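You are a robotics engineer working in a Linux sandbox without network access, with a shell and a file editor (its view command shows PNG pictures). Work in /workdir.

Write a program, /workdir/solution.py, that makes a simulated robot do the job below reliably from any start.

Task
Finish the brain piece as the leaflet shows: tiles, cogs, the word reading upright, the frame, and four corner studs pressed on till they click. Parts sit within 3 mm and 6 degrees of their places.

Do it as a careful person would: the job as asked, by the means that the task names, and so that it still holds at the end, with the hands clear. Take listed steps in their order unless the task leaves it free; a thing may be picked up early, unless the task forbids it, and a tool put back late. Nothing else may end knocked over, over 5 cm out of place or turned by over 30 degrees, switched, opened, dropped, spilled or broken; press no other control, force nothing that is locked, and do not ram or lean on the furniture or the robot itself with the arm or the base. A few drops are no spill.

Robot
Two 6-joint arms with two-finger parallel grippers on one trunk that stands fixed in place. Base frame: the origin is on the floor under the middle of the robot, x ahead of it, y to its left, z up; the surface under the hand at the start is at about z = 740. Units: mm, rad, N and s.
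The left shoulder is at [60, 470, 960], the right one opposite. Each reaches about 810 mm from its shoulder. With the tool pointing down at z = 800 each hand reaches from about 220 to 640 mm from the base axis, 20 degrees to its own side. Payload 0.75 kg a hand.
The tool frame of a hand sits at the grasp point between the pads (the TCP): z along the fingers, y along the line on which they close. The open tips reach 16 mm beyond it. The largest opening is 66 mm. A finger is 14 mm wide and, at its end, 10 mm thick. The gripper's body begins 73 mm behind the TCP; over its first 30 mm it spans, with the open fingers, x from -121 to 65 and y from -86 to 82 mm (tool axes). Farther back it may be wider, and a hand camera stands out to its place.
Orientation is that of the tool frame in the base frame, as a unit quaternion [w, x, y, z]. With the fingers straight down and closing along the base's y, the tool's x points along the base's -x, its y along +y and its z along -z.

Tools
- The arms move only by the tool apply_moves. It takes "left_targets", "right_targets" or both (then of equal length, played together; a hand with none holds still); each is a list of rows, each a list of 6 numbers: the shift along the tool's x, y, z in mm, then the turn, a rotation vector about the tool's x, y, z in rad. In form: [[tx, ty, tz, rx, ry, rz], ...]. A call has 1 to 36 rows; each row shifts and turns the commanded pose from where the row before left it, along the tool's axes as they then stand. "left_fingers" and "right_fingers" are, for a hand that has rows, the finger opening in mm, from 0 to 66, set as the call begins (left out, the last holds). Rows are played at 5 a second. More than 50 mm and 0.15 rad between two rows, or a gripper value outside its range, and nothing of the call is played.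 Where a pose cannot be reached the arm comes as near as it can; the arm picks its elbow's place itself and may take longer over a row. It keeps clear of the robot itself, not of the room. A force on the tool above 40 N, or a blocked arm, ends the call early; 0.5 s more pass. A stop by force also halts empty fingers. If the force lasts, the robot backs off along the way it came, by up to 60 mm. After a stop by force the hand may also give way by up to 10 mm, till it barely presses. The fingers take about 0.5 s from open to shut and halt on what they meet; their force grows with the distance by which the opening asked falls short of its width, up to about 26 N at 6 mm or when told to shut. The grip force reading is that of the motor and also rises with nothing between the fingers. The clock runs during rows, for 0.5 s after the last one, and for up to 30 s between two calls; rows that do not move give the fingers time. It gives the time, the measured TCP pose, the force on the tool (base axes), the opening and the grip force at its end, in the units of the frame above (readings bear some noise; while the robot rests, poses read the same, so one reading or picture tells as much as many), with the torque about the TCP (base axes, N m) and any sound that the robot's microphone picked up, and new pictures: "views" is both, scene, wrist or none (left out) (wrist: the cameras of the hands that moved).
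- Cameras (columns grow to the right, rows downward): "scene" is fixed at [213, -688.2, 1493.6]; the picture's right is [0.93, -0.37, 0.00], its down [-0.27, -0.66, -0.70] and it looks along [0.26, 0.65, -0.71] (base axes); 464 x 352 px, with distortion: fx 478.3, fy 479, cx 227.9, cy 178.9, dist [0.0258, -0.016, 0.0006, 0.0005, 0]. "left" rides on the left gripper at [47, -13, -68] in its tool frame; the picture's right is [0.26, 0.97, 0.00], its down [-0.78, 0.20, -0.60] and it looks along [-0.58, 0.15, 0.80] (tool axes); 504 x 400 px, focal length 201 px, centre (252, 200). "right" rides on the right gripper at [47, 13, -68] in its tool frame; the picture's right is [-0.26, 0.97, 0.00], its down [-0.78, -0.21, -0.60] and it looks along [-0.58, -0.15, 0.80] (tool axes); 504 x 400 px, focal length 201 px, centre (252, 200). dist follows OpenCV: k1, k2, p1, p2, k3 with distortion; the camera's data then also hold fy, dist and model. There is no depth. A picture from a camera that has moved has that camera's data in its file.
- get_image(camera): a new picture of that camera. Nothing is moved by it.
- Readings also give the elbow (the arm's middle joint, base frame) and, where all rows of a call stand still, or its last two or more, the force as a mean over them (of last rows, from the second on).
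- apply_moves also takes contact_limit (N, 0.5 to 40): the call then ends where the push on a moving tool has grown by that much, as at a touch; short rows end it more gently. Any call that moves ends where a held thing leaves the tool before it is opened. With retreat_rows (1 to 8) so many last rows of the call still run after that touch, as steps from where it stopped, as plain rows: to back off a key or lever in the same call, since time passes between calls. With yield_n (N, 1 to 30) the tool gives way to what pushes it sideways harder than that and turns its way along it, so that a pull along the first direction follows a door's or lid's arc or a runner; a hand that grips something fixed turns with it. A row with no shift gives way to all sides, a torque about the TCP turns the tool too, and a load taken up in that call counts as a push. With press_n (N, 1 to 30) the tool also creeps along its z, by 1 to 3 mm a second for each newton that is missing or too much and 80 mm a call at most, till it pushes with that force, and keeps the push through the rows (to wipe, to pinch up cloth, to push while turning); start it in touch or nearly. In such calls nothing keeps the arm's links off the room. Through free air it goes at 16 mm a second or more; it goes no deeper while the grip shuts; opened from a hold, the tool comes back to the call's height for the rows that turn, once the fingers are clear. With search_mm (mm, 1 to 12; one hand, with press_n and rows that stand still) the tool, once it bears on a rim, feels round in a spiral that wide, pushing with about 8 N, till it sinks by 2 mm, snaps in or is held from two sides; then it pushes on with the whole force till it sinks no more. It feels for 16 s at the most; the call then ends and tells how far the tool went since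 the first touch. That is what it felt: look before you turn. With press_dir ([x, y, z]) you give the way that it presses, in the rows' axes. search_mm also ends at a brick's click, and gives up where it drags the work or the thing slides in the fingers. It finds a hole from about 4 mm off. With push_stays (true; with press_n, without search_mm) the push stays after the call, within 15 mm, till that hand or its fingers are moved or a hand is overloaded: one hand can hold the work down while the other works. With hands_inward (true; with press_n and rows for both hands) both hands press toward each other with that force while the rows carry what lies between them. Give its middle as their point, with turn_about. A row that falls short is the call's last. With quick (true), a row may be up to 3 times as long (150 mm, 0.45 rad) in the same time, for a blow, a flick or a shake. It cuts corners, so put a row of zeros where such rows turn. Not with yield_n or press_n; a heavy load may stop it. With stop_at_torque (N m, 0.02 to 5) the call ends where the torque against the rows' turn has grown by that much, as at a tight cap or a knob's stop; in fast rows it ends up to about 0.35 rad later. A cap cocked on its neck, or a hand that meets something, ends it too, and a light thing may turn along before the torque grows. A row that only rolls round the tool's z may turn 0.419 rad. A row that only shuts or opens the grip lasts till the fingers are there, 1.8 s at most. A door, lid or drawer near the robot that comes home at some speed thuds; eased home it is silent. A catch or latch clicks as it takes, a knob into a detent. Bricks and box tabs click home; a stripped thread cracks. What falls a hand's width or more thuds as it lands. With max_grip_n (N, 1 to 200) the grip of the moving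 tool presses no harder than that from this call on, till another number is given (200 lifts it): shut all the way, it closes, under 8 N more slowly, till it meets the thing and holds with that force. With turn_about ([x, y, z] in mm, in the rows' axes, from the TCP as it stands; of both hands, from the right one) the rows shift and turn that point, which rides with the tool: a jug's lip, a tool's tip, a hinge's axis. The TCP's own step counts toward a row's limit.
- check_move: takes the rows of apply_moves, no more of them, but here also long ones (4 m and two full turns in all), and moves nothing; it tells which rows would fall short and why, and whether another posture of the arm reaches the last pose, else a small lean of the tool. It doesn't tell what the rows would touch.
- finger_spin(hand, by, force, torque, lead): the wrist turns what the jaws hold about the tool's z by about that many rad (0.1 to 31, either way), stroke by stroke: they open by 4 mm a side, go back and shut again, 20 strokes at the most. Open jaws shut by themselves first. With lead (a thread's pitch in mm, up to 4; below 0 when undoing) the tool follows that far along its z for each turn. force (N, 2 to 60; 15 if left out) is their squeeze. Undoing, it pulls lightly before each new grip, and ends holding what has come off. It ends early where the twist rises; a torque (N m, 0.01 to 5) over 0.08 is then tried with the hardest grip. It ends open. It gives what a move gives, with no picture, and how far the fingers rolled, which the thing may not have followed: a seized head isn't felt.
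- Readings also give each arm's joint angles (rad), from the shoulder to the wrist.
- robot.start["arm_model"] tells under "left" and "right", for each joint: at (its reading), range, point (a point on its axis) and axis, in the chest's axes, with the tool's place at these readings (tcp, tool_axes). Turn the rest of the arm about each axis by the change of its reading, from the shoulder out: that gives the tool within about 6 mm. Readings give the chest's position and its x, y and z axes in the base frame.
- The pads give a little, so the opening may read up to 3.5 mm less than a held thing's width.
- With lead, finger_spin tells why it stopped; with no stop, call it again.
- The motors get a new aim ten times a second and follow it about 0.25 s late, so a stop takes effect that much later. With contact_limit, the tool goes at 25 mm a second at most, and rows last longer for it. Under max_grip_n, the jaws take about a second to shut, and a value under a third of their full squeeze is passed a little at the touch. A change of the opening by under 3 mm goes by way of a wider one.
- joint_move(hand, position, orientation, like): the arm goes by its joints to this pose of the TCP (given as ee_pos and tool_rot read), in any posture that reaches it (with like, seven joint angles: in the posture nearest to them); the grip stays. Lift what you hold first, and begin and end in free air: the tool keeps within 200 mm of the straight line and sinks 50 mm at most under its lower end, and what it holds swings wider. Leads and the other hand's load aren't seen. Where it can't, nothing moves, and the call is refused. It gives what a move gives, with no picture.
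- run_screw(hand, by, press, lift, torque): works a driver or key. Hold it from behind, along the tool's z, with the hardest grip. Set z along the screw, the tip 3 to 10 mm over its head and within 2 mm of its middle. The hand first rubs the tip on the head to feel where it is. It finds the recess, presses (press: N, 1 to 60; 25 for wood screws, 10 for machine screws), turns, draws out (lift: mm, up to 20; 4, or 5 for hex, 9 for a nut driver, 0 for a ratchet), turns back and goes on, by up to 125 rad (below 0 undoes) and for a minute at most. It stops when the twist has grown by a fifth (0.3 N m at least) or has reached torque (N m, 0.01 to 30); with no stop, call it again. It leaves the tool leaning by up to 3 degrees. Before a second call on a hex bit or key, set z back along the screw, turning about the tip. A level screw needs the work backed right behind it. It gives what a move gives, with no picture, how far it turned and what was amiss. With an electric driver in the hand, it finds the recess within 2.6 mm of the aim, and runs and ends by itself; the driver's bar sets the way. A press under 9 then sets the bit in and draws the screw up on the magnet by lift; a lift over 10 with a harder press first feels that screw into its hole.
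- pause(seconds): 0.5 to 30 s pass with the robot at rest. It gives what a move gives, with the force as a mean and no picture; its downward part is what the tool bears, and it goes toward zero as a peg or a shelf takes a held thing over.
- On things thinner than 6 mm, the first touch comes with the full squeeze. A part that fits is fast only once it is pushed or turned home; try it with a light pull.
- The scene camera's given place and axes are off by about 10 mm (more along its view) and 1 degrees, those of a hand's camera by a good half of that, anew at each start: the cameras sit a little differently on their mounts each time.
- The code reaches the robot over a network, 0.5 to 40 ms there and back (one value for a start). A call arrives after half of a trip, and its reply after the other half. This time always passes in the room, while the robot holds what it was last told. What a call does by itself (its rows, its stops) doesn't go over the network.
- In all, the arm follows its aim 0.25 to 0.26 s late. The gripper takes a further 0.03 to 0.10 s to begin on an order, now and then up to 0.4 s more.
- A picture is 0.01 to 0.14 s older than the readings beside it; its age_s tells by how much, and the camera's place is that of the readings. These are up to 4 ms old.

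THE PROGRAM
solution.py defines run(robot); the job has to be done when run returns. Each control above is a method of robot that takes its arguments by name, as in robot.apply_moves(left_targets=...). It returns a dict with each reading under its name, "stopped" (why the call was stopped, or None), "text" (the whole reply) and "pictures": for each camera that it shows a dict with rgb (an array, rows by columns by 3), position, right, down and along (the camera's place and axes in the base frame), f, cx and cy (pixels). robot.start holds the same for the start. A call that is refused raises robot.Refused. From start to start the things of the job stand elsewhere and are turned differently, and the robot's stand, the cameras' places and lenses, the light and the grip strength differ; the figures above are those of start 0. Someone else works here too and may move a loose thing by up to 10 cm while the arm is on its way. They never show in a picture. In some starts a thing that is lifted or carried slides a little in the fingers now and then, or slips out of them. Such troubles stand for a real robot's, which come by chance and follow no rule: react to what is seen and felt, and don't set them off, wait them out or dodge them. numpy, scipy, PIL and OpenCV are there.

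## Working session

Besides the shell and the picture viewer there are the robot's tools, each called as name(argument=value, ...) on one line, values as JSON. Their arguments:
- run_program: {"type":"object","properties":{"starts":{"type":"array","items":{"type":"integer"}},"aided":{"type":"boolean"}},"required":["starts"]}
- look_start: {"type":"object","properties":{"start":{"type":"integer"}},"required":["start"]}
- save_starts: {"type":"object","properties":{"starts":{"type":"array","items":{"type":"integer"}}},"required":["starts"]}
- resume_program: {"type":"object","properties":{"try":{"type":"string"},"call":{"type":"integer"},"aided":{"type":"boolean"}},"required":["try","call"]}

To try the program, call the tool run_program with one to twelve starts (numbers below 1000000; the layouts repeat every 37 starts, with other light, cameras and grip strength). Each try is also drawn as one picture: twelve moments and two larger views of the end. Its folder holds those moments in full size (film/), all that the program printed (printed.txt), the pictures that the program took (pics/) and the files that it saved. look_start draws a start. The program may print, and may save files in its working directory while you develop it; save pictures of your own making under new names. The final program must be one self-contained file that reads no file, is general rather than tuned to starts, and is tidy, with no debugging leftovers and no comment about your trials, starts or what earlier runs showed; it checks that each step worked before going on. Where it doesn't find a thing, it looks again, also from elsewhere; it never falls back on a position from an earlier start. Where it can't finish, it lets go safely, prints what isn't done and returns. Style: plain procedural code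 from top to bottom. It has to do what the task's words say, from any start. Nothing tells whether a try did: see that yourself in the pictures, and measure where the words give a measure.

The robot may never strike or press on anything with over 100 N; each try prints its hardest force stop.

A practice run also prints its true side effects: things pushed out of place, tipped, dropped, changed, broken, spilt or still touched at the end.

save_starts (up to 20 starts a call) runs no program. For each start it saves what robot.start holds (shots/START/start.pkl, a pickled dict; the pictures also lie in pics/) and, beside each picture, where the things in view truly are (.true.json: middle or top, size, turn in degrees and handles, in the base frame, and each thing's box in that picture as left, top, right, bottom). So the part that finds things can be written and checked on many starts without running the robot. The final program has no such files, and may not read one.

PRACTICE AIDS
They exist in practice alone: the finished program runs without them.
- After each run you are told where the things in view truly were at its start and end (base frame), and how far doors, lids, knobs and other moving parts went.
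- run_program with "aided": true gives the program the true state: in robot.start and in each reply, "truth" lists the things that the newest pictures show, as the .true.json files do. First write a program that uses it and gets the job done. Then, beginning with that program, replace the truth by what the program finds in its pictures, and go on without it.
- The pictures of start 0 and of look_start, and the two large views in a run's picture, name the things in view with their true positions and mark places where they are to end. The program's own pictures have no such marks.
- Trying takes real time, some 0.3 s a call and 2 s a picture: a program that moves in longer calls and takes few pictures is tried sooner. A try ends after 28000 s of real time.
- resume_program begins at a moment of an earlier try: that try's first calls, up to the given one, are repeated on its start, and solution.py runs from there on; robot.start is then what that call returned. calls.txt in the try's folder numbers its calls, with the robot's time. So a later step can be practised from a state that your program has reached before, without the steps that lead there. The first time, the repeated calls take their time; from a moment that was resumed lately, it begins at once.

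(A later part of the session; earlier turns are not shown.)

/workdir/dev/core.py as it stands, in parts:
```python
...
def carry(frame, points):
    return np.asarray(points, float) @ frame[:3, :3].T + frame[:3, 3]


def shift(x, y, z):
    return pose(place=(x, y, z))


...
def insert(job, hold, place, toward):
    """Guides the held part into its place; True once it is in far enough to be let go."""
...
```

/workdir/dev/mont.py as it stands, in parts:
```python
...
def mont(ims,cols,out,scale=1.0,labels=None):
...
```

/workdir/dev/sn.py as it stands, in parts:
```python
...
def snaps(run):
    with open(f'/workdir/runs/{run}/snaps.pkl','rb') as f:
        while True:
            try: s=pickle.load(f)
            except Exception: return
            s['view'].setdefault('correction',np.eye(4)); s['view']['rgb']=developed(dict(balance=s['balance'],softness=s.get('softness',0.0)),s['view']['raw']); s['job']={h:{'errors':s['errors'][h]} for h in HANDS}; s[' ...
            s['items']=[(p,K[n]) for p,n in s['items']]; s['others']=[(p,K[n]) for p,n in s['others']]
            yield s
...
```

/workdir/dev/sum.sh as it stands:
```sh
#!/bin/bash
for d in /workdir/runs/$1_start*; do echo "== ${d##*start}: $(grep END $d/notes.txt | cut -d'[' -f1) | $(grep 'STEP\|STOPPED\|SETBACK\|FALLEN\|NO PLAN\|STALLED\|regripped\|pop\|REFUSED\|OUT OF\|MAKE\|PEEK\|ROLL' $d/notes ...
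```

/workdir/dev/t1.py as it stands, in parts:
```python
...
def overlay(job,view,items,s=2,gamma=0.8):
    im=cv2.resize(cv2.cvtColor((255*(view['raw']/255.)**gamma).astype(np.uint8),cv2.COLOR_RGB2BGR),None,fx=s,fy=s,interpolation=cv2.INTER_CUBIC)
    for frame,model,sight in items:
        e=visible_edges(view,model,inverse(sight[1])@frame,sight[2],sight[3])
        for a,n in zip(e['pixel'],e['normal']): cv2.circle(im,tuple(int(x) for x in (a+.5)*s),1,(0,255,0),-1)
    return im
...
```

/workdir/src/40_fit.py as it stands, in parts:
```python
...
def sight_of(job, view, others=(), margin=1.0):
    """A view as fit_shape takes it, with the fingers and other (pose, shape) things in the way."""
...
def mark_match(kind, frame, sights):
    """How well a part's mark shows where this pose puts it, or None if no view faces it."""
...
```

```bash
cd /workdir; python3 dev/endcheck.py 030; dev/sum.sh 030 | cut -c1-400; grep -v "lower\|travel" runs/030_start146/notes.txt | cut -c1-250 | head -70
```

```text
030_start135 13 {}
030_start136 13 {}
030_start137 13 {}
030_start138 13 {}
030_start139 13 {}
030_start140 13 {}
030_start141 13 {}
030_start142 13 {}
030_start143 13 {}
030_start144 13 {}
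030_start145 13 {}
030_start146 5 {('teal flower tile', 0): [404.5, -7.0, -23.0, 0.0], ('red flower tile', 0): [161.4, -6.0, -24.0, 90.0], ('large cog', 0): [389.6, -16.0, -12.9, 12.0], ('small cog', 0): [175.8, -15.0, -10.0, 0.0], ('word block', 0): [217.5, -5.0, -14.0, 0.0]}
== 135: 663|1008|1305 END 13  | [2]124:STALLED; 159:STALLED; [4]206:S1; 
== 136: 600|920|1157 END 13  | 
== 137: 582|917|1196 END 13  | [4]167:S1; 169:S2; [5]236:SLIP; 236:FALLEN [473.74 207.3; 236:S1; 239:S2; 
== 138: 632|948|1178 END 13  | [10]510:S1; 
== 139: 620|949|1165 END 13  | [12]583:SLIP; 583:OUT OF REACH False; 583:FALLEN [473.05 387.4; 583:S1; 
== 140: 559|848|1033 END 13  | 
== 141: 664|1006|1320 END 13  | [3]177:STALLED; 
== 142: 676|1066|1324 END 13  | [1]158:S1; [4]271:S1; 275:S2; 
== 143: 603|900|1195 END 13  | 
== 144: 576|874|1120 END 13  | [4]189:STALLED; 
== 145: 571|848|1064 END 13  | [4]216:STOP; [6]282:FALLEN [517.03 396.3; 
== 146: 279|708|760 END 0  | 80:S1; 95:S2; 97:S3; 117:S4; 137:S5; 157:S6; 177:S7; 198:S8; 200:S9; 220:S10; 242:S11; 245:S12; 261:STALLED; 
1|3|2 ASTRAY left [-14.94  36.52   7.42  18.67  -2.06 -21.82]
3|7|4 ASTRAY right [  9.39  38.64   0.77 -15.9    4.    15.62]
12|30|24 SOFT left 0.00
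20|54|47 SOFT right 0.00
22|63|57 KEYS left 2
34|90|81 SOFT left 0.00
42|113|106 SOFT right 0.00
44|122|113 KEYS left 7
48|135|124 KEYS right 12
48|135|133 SURVEY True [ 442.8  -134.51] 174.93570338275381 [('teal bar', '0.89', 302, 4), ('teal bar', '0.87', 540, 174), ('red bar', '0.83', 616, -348), ('red bar', '0.83', 538, -428), ('word', '0.55', 448, -292), ('large cog', '0.92', 452, 296), (
48|135|133 STEP 0 red tile
50|147|143   inspect red tile True 0.89 [ 367.61 -407.25  755.5 ] tilt 0 yaw -175 False
50|147|143   plan right final True gap 5 rough False tip 0 lean 0 0 reach 318 504 [ 404.99 -103.55  778.1 ]
51|150|146   hover 0.85 n 90 l 0.50 [ 0.03  0.64 -0.6 ] [-0.23  0.36  0.04]
52|151|148   hover 0.79 n 90 l 0.50 [ 0.39 -0.41 -0.75] [-0.16  0.48 -0.02]
61|159|155   closed w 16.1 of 17.0 [ 1.2  -1.7  -0.58] 32.8
62|160|157   held 0.89 n 56 w 16.1 [ 0.41 -1.34  0.72] [-0.99  0.17 -0.79]
63|166|163   slid? 0.48 -> 0.47
63|166|163   held 0.48 n 61 w 16.4 [0.13 1.51 0.1 ] [ 0.36 -0.03  0.42]
63|166|163   panel 0.89 n 92 [ 0.06 -0.37  0.24] [-0.28 -0.02  0.11] [ 442.93 -134.55]
64|169|167   slid? 0.40 -> 0.61
64|169|167   held 0.61 n 40 w 16.4 [ -1.27 -15.94  -1.07] [-2.67  0.6   7.66]
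64|169|167   panel 0.88 n 89 [ 0.04 -0.16  0.03] [-0.29 -0.04 -0.02] [ 442.94 -134.45]
65|172|172   held 0.63 n 40 w 16.4 [-0.01  0.41 -0.1 ] [-0.01 -0.03  0.17]
65|172|172   panel 0.89 n 121 [ 0.11 -0.38  0.35] [-0.29 -0.   -0.01] [ 443.07 -134.53]
76|181|185   held 0.63 n 33 w 16.4 [-0.02  0.55 -0.18] [ 1.12  0.   -0.12]
76|181|185   close 0.86 n 87 [-0.06  0.27 -0.27]
76|181|185   left 2.3 tilt 1.6 [1.01 0.72 2.05]
80|189|197   panel 0.89 n 658 [ 0.   -0.41 -0.06] [-0.04 -0.02 -0.08] [ 442.98 -134.59]
80|189|197   check 0.56 n 122 l 0.50 False lift 3.7 [ 0.73 -0.58  3.39  0.99 -0.83 -1.02] [0.46 0.44 0.56 0.53 0.53]
80|189|197   SETBACK 1
82|194|207   inspect red tile True 0.52 [ 399.32 -107.73  775.63] tilt 18 yaw 173 False
82|194|207   plan right final True gap 5 rough False tip 0 lean 11 10 reach 457 533 [ 405.4  -100.89  778.2 ]
83|200|213   hover 0.62 n 90 l 0.50 [ 0.26  0.17 -0.69] [0.11 0.29 2.42]
84|202|215   hover 0.70 n 89 l 0.50 [ 0.46  0.7  -2.07] [ 0.51  0.38 -2.75]
93|209|225   closed w 0.2 of 17.0 [ 3.43 -4.69  7.13] 25.8
95|212|228   SETBACK 2
97|217|236   inspect red tile False 0.41 [ 404.   -104.69  768.9 ] tilt 95 yaw -92 False
97|217|236   SETBACK 3
115|268|294   panel 0.89 n 608 [-0.02  0.44 -0.07] [-0.03 -0.02 -0.07] [ 442.66 -134.16]
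115|268|297 SURVEY [ 442.66 -134.16] 174.8783906186227 [('teal bar', '0.91', 540, 174), ('teal bar', '0.89', 302, 4), ('red bar', '0.85', 538, -428), ('red bar', '0.76', 616, -348), ('word', '0.52', 446, -296), ('large cog', '0.92', 452, 296), ('smal
117|276|307   inspect red tile False 0.15 [ 636.57 -339.33  754.  ] tilt 90 yaw 0 False
117|276|307   SETBACK 4
135|325|363   panel 0.90 n 604 [ 0.32 -0.11  0.45] [-0.06 -0.07 -0.06] [ 442.59 -134.19]
135|325|365 SURVEY [ 442.59 -134.19] 174.8163503468427 [('teal bar', '0.88', 540, 174), ('teal bar', '0.82', 302, 14), ('red bar', '0.84', 538, -428), ('red bar', '0.79', 616, -350), ('word', '0.53', 446, -292), ('large cog', '0.93', 452, 296), ('sma
137|333|374   inspect red tile False 0.41 [ 407.42 -103.99  766.82] tilt 91 yaw -45 False
137|333|374   SETBACK 5
155|382|429   panel 0.90 n 588 [-0.03 -0.32 -0.12] [-0.02  0.05  0.06] [ 442.87 -134.42]
155|382|431 SURVEY [ 442.87 -134.42] 174.87881969039228 [('teal bar', '0.89', 540, 174), ('teal bar', '0.89', 302, 2), ('red bar', '0.85', 538, -428), ('red bar', '0.76', 616, -350), ('word', '0.60', 448, -292), ('large cog', '0.95', 452, 296), ('sma
157|390|440   inspect red tile False 0.15 [ 633.98 -291.89  753.76] tilt 90 yaw 92 False
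157|390|440   SETBACK 6
175|439|489   panel 0.89 n 600 [-0.05  0.18 -0.05] [ 0.02  0.01 -0.08] [ 442.56 -134.34]
175|439|491 SURVEY [ 442.56 -134.34] 174.8032249551523 [('teal bar', '0.89', 540, 174), ('teal bar', '0.86', 302, 8), ('red bar', '0.83', 538, -428), ('red bar', '0.82', 616, -350), ('word', '0.59', 450, -294), ('large cog', '0.91', 450, 296), ('smal
177|447|499   inspect red tile False 0.37 [ 403.49 -103.24  768.33] tilt 111 yaw -16 False
177|447|499   SETBACK 7
195|496|545   panel 0.89 n 593 [-0.01 -0.05 -0.15] [0.01 0.02 0.09] [ 442.93 -134.37]
195|496|550 SURVEY [ 442.93 -134.37] 174.89048476921604 [('teal bar', '0.90', 302, 4), ('teal bar', '0.89', 540, 174), ('red bar', '0.83', 538, -428), ('red bar', '0.83', 616, -350), ('word', '0.61', 450, -292), ('large cog', '0.91', 450, 296), ('sma
197|505|559   inspect red tile True 0.51 [ 404.01 -103.46  769.44] tilt 77 yaw 42 False
197|505|560   plan right final False gap 5 rough False tip 0 lean 34 25 reach 481 479 [ 393.86 -259.46  769.76]
198|510|565   hover 0.29 n 70 l 0.50 [-0.12  0.95  2.5 ] [0.08 0.03 3.04]
198|510|565   SETBACK 8
200|515|571   inspect red tile False 0.34 [ 407.27 -113.09  768.99] tilt 90 yaw -42 False
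200|515|571   SETBACK 9
218|564|612   panel 0.90 n 612 [-0.21  0.02 -0.19] [ 0.01  0.06 -0.02] [ 442.77 -134.39]
218|564|615 SURVEY [ 442.77 -134.39] 174.86775328858133 [('teal bar', '0.89', 302, 4), ('teal bar', '0.88', 540, 174), ('red bar', '0.85', 538, -428), ('red bar', '0.81', 616, -350), ('word', '0.58', 448, -292), ('large cog', '0.93', 452, 296), ('sma
220|572|629   inspect red tile False 0.29 [ 359.72 -623.12  744.72] tilt 90 yaw -0 False
220|572|629   SETBACK 10
238|621|669   panel 0.89 n 645 [-0.13  0.07 -0.1 ] [-0.04  0.03 -0.04] [ 442.56 -134.29]
238|621|673 SURVEY [ 442.56 -134.29] 174.82872867326802 [('teal bar', '0.89', 540, 174), ('teal bar', '0.84', 302, 18), ('red bar', '0.85', 538, -428), ('red bar', '0.81', 616, -350), ('word', '0.52', 448, -294), ('large cog', '0.92', 452, 296), ('sm
240|630|682   inspect red tile True 0.38 [ 405.92 -112.47  769.12] tilt 90 yaw -48 False
```

View /workdir/runs/030_start146/film.png

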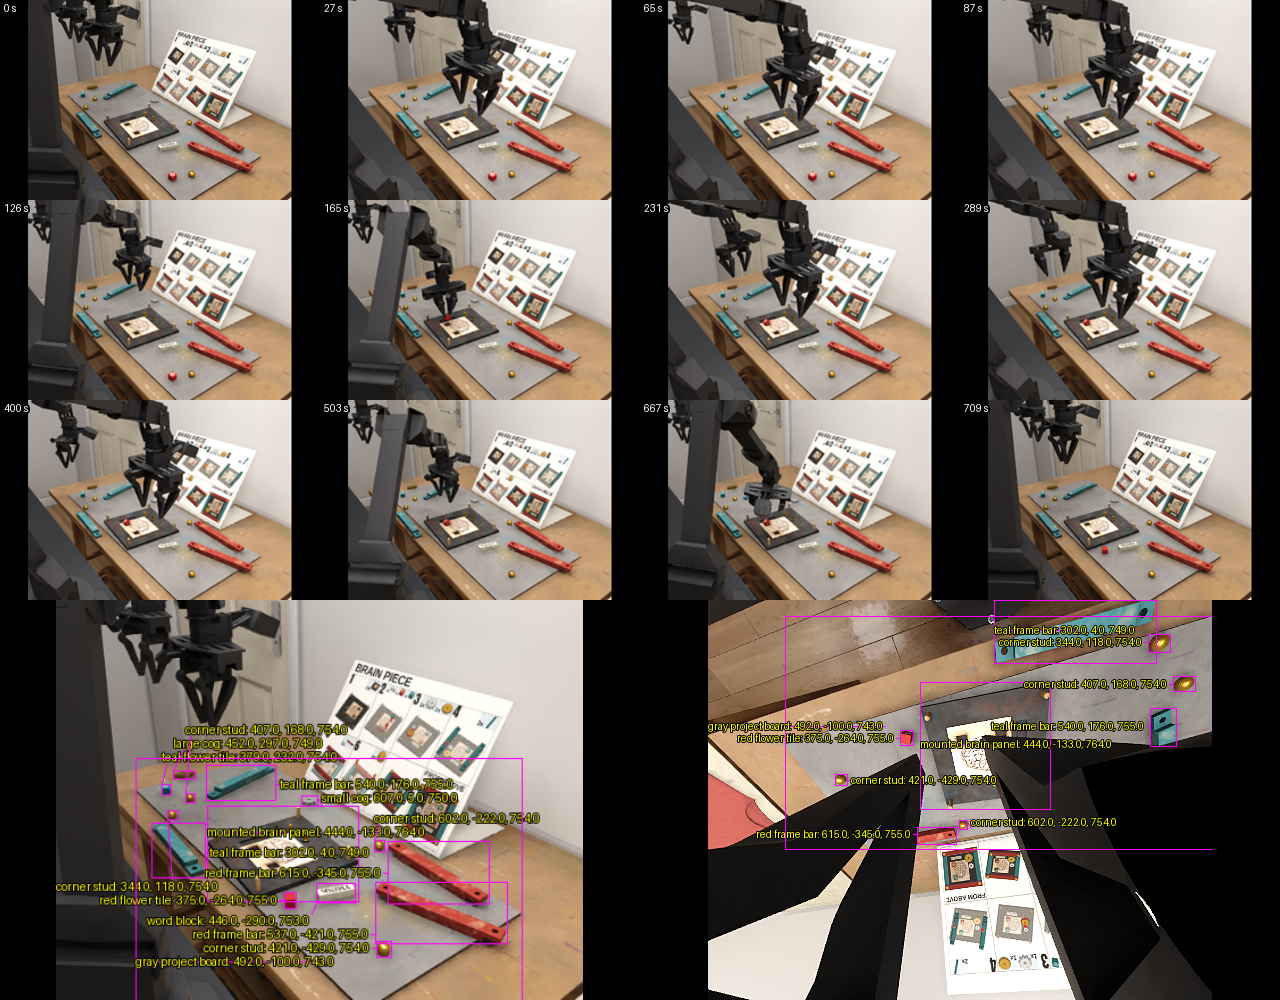

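```bash
cd /workdir && python3 dev/sn.py 030_start146 50 279 held,check,inspect,hover 48 2.2 7; grep -v "lower\|travel\|SURVEY\|panel" runs/030_start146/notes.txt | cut -c1-200 | tail -16
```

```text
45
242|641|694   SETBACK 11
244|646|701   inspect red tile True 0.40 [ 407.74 -111.24  767.91] tilt 99 yaw 14 False
244|646|701   plan right final False gap 5 rough False tip 0 lean 29 50 reach 579 528 [ 302.   -158.78  763.65]
245|653|705   hover 0.32 n 55 l 0.50 [-1.16 -1.26 -2.02] [-0.09  0.04 -0.31]
245|653|705   SETBACK 12
247|659|713   inspect red tile True 0.48 [ 411.36 -105.78  768.94] tilt 94 yaw -41 False
247|659|713   plan right final False gap 5 rough False tip 0 lean 25 50 reach 417 529 [ 378.61 -256.01  769.65]
248|667|718   hover 0.38 n 56 l 0.50 [-0.66  0.67 -2.6 ] [ 0.04  0.   -1.26]
249|669|720   hover 0.40 n 53 l 0.50 [-0.28  0.23 -0.86] [ 0.02 -0.02 -0.01]
261|678|732   STALLED
263|680|734   closed w 15.9 of 17.0 [-1.51 -0.98  2.62] 33.2
264|681|737 ASTRAY right [-1.15 -0.42 -2.5   9.39  2.89 -7.3 ]
264|681|737   slid? 0.05 -> 0.39
264|681|737   held 0.39 n 29 w 15.9 [ 0.07  3.24 -0.17] [-4.1  -0.03 -3.18]
266|688|744   held 0.69 n 29 w 15.8 [ 0.08 -4.32 -0.21] [-1.07 -0.01  0.7 ]
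279|708|760 END 0 [[-3.0, -34.0, -11.0, -0.0, -1.0, -3.0], [2.0, -10.0, 0.0, 4.0, 7.0, 5.0]] [[-2.0, -37.0, -11.0, -2.0, -4.0, -3.0], [2.0, -5.0, 1.0, 4.0, 4.0, 3.0]] [2.7, np.float64(2.57555246303524
```

View /workdir/dev/a.png

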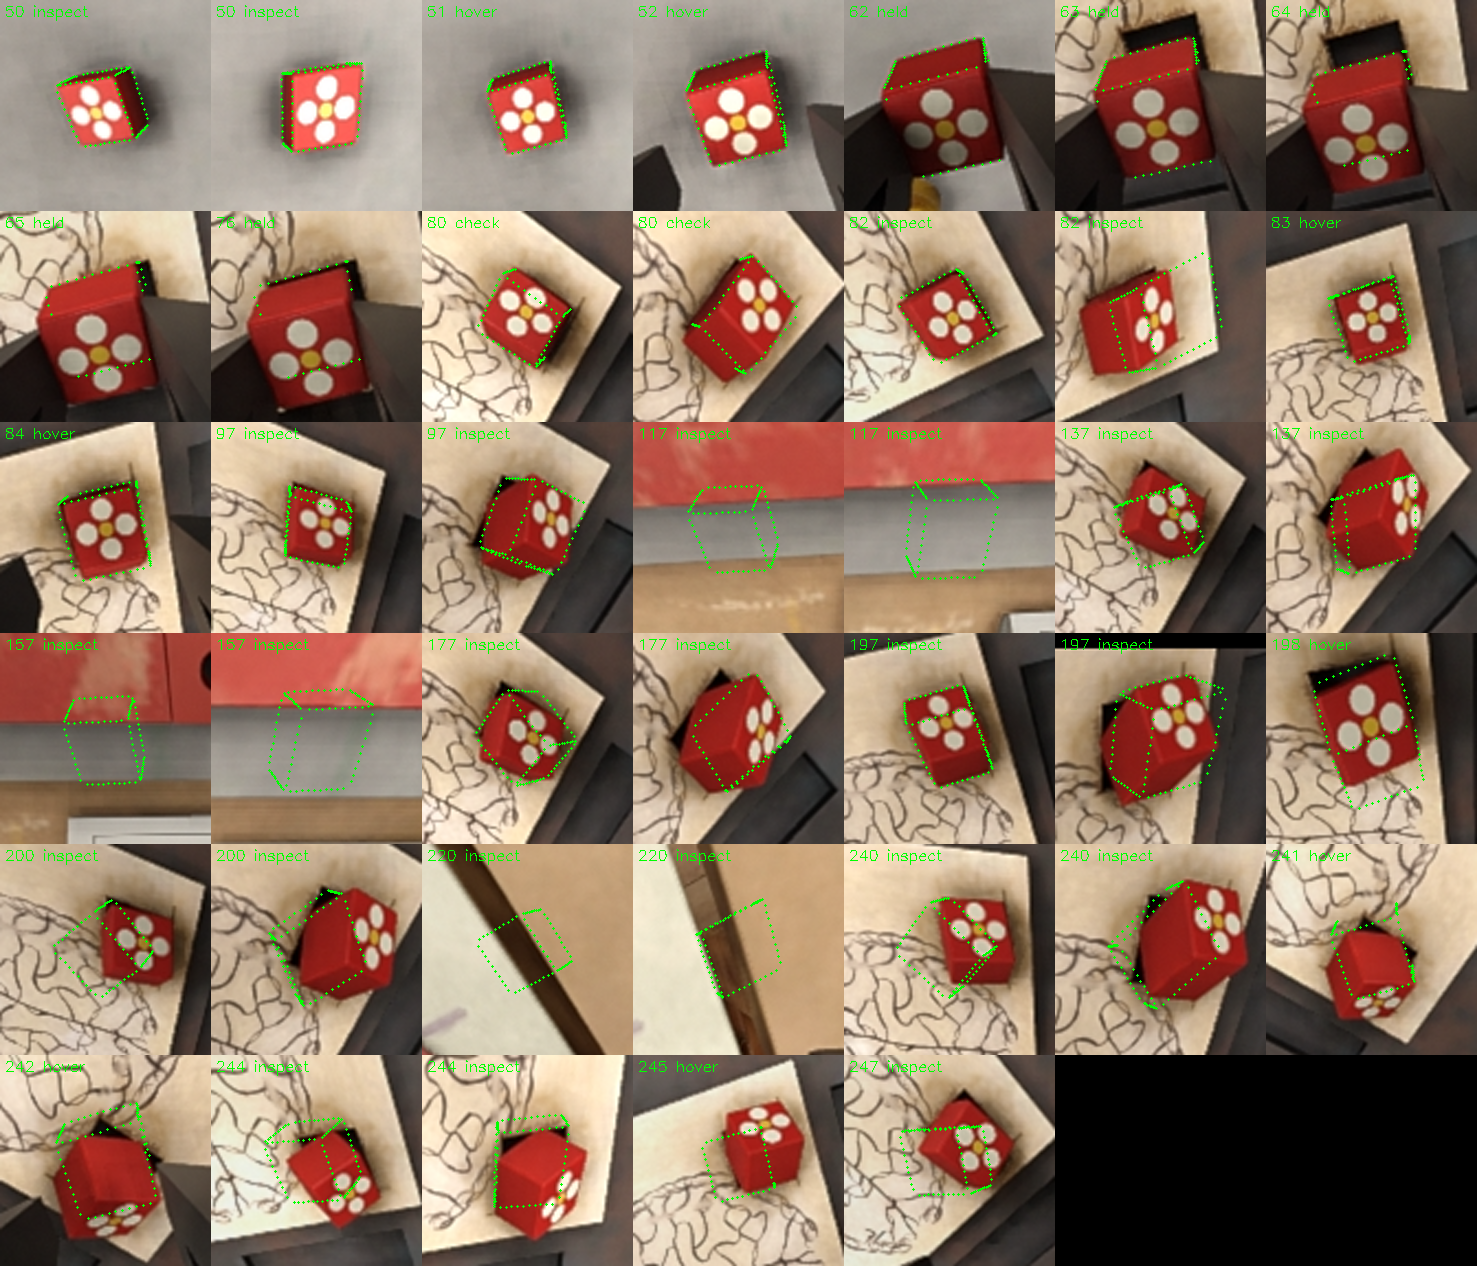

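```bash
cd /workdir && cat > dev/tm.py <<'E'
import sys,pickle,glob; sys.path.insert(0,'/workdir/dev')
from sn import *
R={}
for d in sorted(glob.glob('runs/02[6789]_start*')+glob.glob('runs/030_start*')):
    run=d[5:]
    for s in snaps(run):
        f,k=s['items'][0]
        if 'tile' not in k.get('name',''): continue
        sights=[sight_of(s['job'],s['view'],s['others'])]
        vals=[mark_match(k,f@shift(x,y,0),sights) for x,y in ((0,0),(1,0),(0,1),(-1,0),(0,-1),(2,0),(0,2),(-2,0),(0,-2),(3,0),(0,3),(4,4))]
        R.setdefault((k['name'],s['tag']),[]).append((run,s['call'],[np.nan if v is None else v for v in vals]))
np.set_printoptions(precision=2,suppress=True,linewidth=200)
for key,L in sorted(R.items()):
    A=np.array([l[2] for l in L])
    print(key,len(A),'nan',np.isnan(A[:,0]).sum(),'at0 pct',np.nanpercentile(A[:,0],[2,5,10,25,50,100]),'median shifted',np.nanmedian(A[:,1:],0))
    print('   low',[(l[0][9:],l[1],round(float(l[2][0]),2)) for l in sorted(L,key=lambda l:np.nan_to_num(l[2][0],nan=9)) if l[0]!='030_start146' or l[1]<81][:12])
E
python3 dev/tm.py; sed -n 1,130p src/70_plan.py
```

```text
('red tile', 'check') 124 nan 0 at0 pct [-0.11  0.87  0.9   0.91  0.93  0.96] median shifted [0.72 0.72 0.71 0.71 0.37 0.38 0.37 0.36 0.09 0.1  0.16]
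   low [('97', 64, -0.31), ('97', 64, -0.14), ('98', 69, -0.13), ('146', 80, -0.09), ('146', 80, 0.04), ('98', 69, 0.06), ('118', 56, 0.87), ('118', 56, 0.88), ('58', 60, 0.89), ('114', 61, 0.89), ('139', 59, 0.89), ('33', 62, 0.89)]
('red tile', 'held') 295 nan 37 at0 pct [-0.07  0.11  0.63  0.75  0.82  0.94] median shifted [0.68 0.61 0.59 0.67 0.34 0.29 0.28 0.33 0.06 0.01 0.09]
   low [('97', 60, -0.18), ('97', 54, -0.13), ('146', 65, -0.12), ('146', 64, -0.08), ('97', 43, -0.08), ('146', 76, -0.08), ('137', 53, -0.02), ('136', 44, -0.02), ('97', 56, -0.01), ('136', 43, 0.01), ('136', 57, 0.01), ('97', 42, 0.01)]
('red tile', 'hover') 150 nan 9 at0 pct [0.04 0.08 0.82 0.88 0.91 0.96] median shifted [0.76 0.68 0.66 0.72 0.41 0.35 0.32 0.38 0.11 0.09 0.19]
   low [('101', 31, -0.0), ('126', 31, 0.04), ('96', 32, 0.05), ('74', 79, 0.05), ('74', 80, 0.05), ('74', 102, 0.07), ('74', 101, 0.08), ('50', 32, 0.79), ('124', 32, 0.8), ('74', 124, 0.81), ('124', 32, 0.81), ('114', 32, 0.82)]
('red tile', 'inspect') 174 nan 35 at0 pct [0.42 0.84 0.88 0.91 0.93 0.96] median shifted [0.73 0.72 0.73 0.73 0.37 0.38 0.39 0.38 0.1  0.11 0.24]
   low [('131', 30, 0.65), ('74', 123, 0.76), ('75', 30, 0.79), ('97', 66, 0.85), ('98', 71, 0.86), ('57', 30, 0.86), ('133', 30, 0.88), ('56', 31, 0.88), ('138', 30, 0.88), ('114', 30, 0.88), ('139', 31, 0.89), ('98', 71, 0.89)]
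('teal tile', 'check') 124 nan 0 at0 pct [0.3  0.75 0.79 0.84 0.86 0.93] median shifted [0.5  0.53 0.55 0.51 0.1  0.1  0.11 0.11 0.05 0.   0.05]
   low [('119', 97, 0.16), ('119', 125, 0.2), ('119', 97, 0.28), ('119', 125, 0.33), ('120', 96, 0.5), ('120', 96, 0.68), ('119', 156, 0.75), ('92', 94, 0.75), ('52', 94, 0.77), ('126', 123, 0.77), ('145', 116, 0.77), ('52', 94, 0.79)]
('teal tile', 'held') 290 nan 0 at0 pct [0.35 0.53 0.58 0.65 0.77 0.91] median shifted [ 0.44  0.58  0.46  0.38  0.    0.07  0.04  0.03 -0.06 -0.03  0.07]
   low [('119', 137, 0.1), ('119', 138, 0.12), ('119', 121, 0.18), ('119', 109, 0.25), ('138', 73, 0.32), ('119', 150, 0.33), ('119', 152, 0.36), ('101', 97, 0.38), ('119', 108, 0.4), ('138', 122, 0.47), ('138', 74, 0.48), ('114', 87, 0.5)]
('teal tile', 'hover') 150 nan 0 at0 pct [0.17 0.66 0.72 0.82 0.87 0.95] median shifted [0.5  0.61 0.56 0.46 0.08 0.14 0.11 0.08 0.06 0.04 0.18]
   low [('42', 88, 0.08), ('119', 127, 0.12), ('119', 99, 0.15), ('119', 98, 0.17), ('119', 126, 0.22), ('120', 98, 0.31), ('120', 97, 0.39), ('93', 66, 0.66), ('93', 66, 0.66), ('126', 86, 0.67), ('56', 68, 0.68), ('50', 69, 0.69)]
('teal tile', 'inspect') 146 nan 1 at0 pct [0.68 0.79 0.85 0.88 0.9  0.95] median shifted [0.56 0.57 0.55 0.53 0.12 0.12 0.13 0.12 0.08 0.05 0.2 ]
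   low [('42', 90, -0.08), ('92', 62, 0.61), ('108', 86, 0.67), ('55', 68, 0.68), ('92', 63, 0.75), ('120', 65, 0.75), ('114', 63, 0.79), ('114', 63, 0.79), ('114', 62, 0.8), ('108', 62, 0.81), ('138', 107, 0.83), ('140', 63, 0.84)]
# ---------------------------------------------------------------- planning

PLANNED_REACH = 596.0
LOWEST_JOINTS, HIGHEST_JOINTS = (-180, -180, -180, -75, 15, -165), (180, 68.3, 65, 75, 118, 165)
LEANS = np.arange(-30, 51, 5) * DEG
# Cuts through a finger: z, x from and to, and y from and to beyond the tip.
FINGER_CUTS = [(16.5, -2, 9, 0, 4), (10, -4, 10.5, 0, 7), (2, -6.5, 11.5, 1, 10), (-8, -10, 13.5, 2, 13),
               (-21, -14, 16, 3, 18), (-35, -19, 20, 4, 45), (-55, -26, 24, 6, 55)]
BODY_POINTS = ([(x, y, -73) for x in (-35, 35) for y in (-86, -43, 0, 43, 86)]
               + [(x, y, z) for y in (-28, 0, 28) for x, z in ((68, -73), (47, -64), (-80, -73), (-121, -73), (-121, -135))]
               + [(x, y, -200) for x in (-45, 45) for y in (-45, 45)])
TIP = np.array([3.5, 0, 16.2])
# How far ahead the robot keeps the TCP and the gripper's body, to be clear of its own trunk.
LEAST_AHEAD, BODY_AHEAD = 228.0, 178.0


def obstacles(job, skip=None):
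    """All that the hand keeps off. Cogs on their axles get a wider berth, since a touch would turn them."""
    loose = [(thing["pose"], thing["kind"]) for thing in job["loose"] if thing is not skip]
    berths = [(thing["pose"], shape([], [thing["kind"]["corners"] * [1.15, 1.15, 1]]))
              for thing in job["placed"] if "cog" in thing["kind"]["name"]]
    return [job["board"], job["leaflet"]] + built(job) + loose + berths


def varied(job, costs):
    """Costs with some chance in them once a step has gone wrong, so that the next try differs."""
    return costs + min(job["setbacks"], 4) * 0.6 * job["chance"].random(costs.shape)


def height_maps(job, skip=None):
    """The height of everything on a millimetre grid: with a slight margin, with a wide one, and its lows."""
    x, y = map_grid(1.0)
    top = np.full((x.size, y.size), TABLE_Z, np.float32)
    for frame, model in obstacles(job, skip):
        corners = carry(frame, model["corners"])[:, :2] - MAP_LOW
        rows, columns = (slice(max(int(low), 0), max(int(high) + 2, 0)) for low, high in zip(corners.min(0), corners.max(0)))
        for planes in model["solids"]:
            nx, ny, nz, offset = moved_solid(frame, planes).T[..., None, None]
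            nz = np.where(abs(nz) < 1e-6, 1e-6, nz)
            z = -(nx * x[rows] + ny * y[:, columns] + offset) / nz
            upper, lower = np.where(nz > 0, z, np.inf).min(0), np.where(nz < 0, z, -np.inf).max(0)
            top[rows, columns] = np.maximum(top[rows, columns], np.where(upper > lower, upper, 0))
    near, wide = (cv2.getStructuringElement(cv2.MORPH_ELLIPSE, (size, size)) for size in (5, 17))
    return {"near": cv2.dilate(top, near), "wide": cv2.dilate(top, wide),
            "low": cv2.erode(np.where(table_depth(job, x, y) > 0, top, np.float32(0)), wide)}


def look_up(heights, points):
    cells = np.clip(np.round(points[..., :2] - MAP_LOW).astype(int), 0, np.array(heights.shape) - 1)
    return heights[cells[..., 0], cells[..., 1]]


def hand_points(widths, gap):
    """Points on the hand, for each width of a grip that opens by the gap on each side."""
    fingers = np.array([(x, side * y, z, side) for z, x0, x1, y0, y1 in FINGER_CUTS for side in (-1, 1)
                        for x in (x0, (x0 + x1) / 2, x1) for y in (y0, (y0 + y1 + gap) / 2, y1 + gap)])
    points = np.vstack([fingers, np.c_[BODY_POINTS, np.zeros(len(BODY_POINTS))]])
    return points[:, :3] + np.multiply.outer(np.asarray(widths) / 2, np.outer(points[:, 3], [0, 1, 0]))


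def carry_all(frames, points):
    return points @ frames[..., :3, :3].swapaxes(-1, -2) + frames[..., None, :3, 3]


def within_limits(hand, tools, reach):
    """Which tool poses the arm can take."""
    joints, body = backward(hand, tools) / DEG, carry_all(tools, np.array(BODY_POINTS))
    clear = (body[..., 0] + 0.2 * np.maximum(body[..., 2] - 860, 0)).min(-1) > BODY_AHEAD
    return ((wrist_reach(hand, tools) < reach) & clear & (tools[..., 0, 3] > LEAST_AHEAD)
            & np.all((joints > LOWEST_JOINTS) & (joints < HIGHEST_JOINTS), axis=-1))


def tool_costs(world, hand, tools, widths, gap):
    """How awkward each tool pose is; endless where the arm can't take it or the hand would touch something."""
    costs = np.full(tools.shape[:-2], np.inf)
    able = within_limits(hand, tools, PLANNED_REACH)
    tools = tools[able]
    points = carry_all(tools, hand_points(np.broadcast_to(widths, able.shape)[able], gap))
    touching, crowded = (points[..., 2] - look_up(world[name], points) < 0.3 for name in ("near", "wide"))
    joints = backward(hand, tools)
    cost = (((1 + tools[:, 2, 2]) * 12) + (tools[:, 2, 1] / 0.12) ** 2 + (joints[:, 5] / 2.5) ** 2 + (joints[:, 3] / 0.9) ** 2
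            + (np.maximum(wrist_reach(hand, tools) - 560, 0) / 22) ** 2 + (np.maximum(joints[:, 1] / DEG - 62, 0) / 3) ** 2
            + (np.maximum(joints[:, 4] / DEG - 102, 0) / 5) ** 2 + 0.25 * crowded.sum(1))
    costs[able] = np.where(touching.any(1), np.inf, cost)
    return costs


def resting_frame(thing):
    """The frame at a part's middle, within the part, whose axes are its own and whose z points up the most."""
    rot = max(Rotation.create_group("O").as_matrix(), key=lambda rot: (thing["pose"][:3, :3] @ rot)[2, 2] + 1e-3 * rot.trace())
    return pose(np.round(rot), UP * thing["kind"]["size"][2] / 2)


def grasp_table(kind, rest, rough=False):
    """The ways to hold a part that rests like this: tool poses in the part's frame, like ones along the first axis.

    Rough ways meet the part askew; they only serve to fetch it from where no square grip reaches.
    """
    upright, on_end, is_round = rest[2, 2] > 0.5, abs(rest[2, 2]) > 0.5, kind["round"]
    extent, rows = abs(rest[:3, :3]).T @ kind["size"], []
    turns = kind["turns"] if upright else 1
    count = turns * int(np.ceil(ROUND / turns)) if is_round and on_end else 4
    offsets = {200: np.arange(-20, 66, 16 if rough else 8), 60: (-14, 0, 14)}.get(kind["size"][0], (0,))
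    skews = np.array([0] if count > 4 or not rough else [-30, -15, 0, 15, 30]) * DEG
    rolls = np.array([-18, -9, 0, 9, 18] if rough else [0]) * DEG
    for heading in np.arange(count // turns) * 2 * np.pi / count:
        ahead, closing = rot_z(heading).T[:2]
        width = kind["size"][0] if count > 4 else abs(closing) @ extent
        if width > 61 or (is_round and abs(rest[2, :3] @ closing) > 0.5):
            continue
        for lean, offset, higher, skew, roll in product(LEANS, offsets if width < 50 else (0,), (0, 3), skews, rolls):
            if upright:
                contact = UP * (kind["grip"] + 5.5 * abs(np.sin(lean)) + higher - extent[2] / 2)
            else:
                contact = UP * (higher / 2 - 1) - rest[2, :3] * 2.5 * is_round
            rot = rot_z(heading + skew) @ rot_x(roll) @ tool_rot(0, lean)
            wide = width / np.cos(skew) + 24 * abs(np.tan(skew)) + 10 * abs(np.sin(roll))
            cost = (0.6 * higher + 3 * (width > 50) + (skew / 0.2) ** 2
                    + (((offset - 44) / 30) ** 2 if extent[0] > 100 else abs(offset) / 10))
            if wide < 62 and (BODY_POINTS @ rot[2]).min() - TIP @ rot[2] + contact[2] > extent[2] / 2 + 4:
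                rows.append((rest @ pose(rot, contact - offset * ahead - rot @ TIP), wide, cost, lean, heading))
    table = dict(zip(("tools", "width", "cost", "lean", "heading"), map(np.array, zip(*rows))))
    return dict(table, tools=np.array([level(0, 0, 0, turn * 2 * np.pi / turns) @ table["tools"] for turn in range(turns)]))


def grasp_costs(world, hand, frame, table, gap, wanted=True):
    """For each way to hold a part at this pose, its cost and which of the like ones is best."""
    costs = np.full(table["tools"].shape[:2], np.inf)
    wanted = np.broadcast_to(wanted, costs.shape[1])
    if wanted.any():
```

```bash
cd /workdir && cat > dev/tm2.py <<'E'
import sys,pickle,glob; sys.path.insert(0,'/workdir/dev')
from sn import *
ims=[];lab=[]
for d in sorted(glob.glob('runs/02[6789]_start*')+glob.glob('runs/030_start*')):
    run=d[5:]
    if run=='030_start146': continue
    for s in snaps(run):
        f,k=s['items'][0]
        if 'tile' not in k.get('name',''): continue
        v=mark_match(k,f,[sight_of(s['job'],s['view'],s['others'])])
        if v is not None and v<0.45:
            ims.append(overlay(s['job'],s['view'],[(f,k)],carry(f,[0,0,8]),44,2,s['others'])); lab.append(f"{run[9:]} {s['call']} {s['tag'][:2]} {v:.2f}")
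mont(ims[:56],8,'/workdir/dev/a.png',1,lab); print(len(ims))
E
python3 dev/tm2.py
```

```text
51
```

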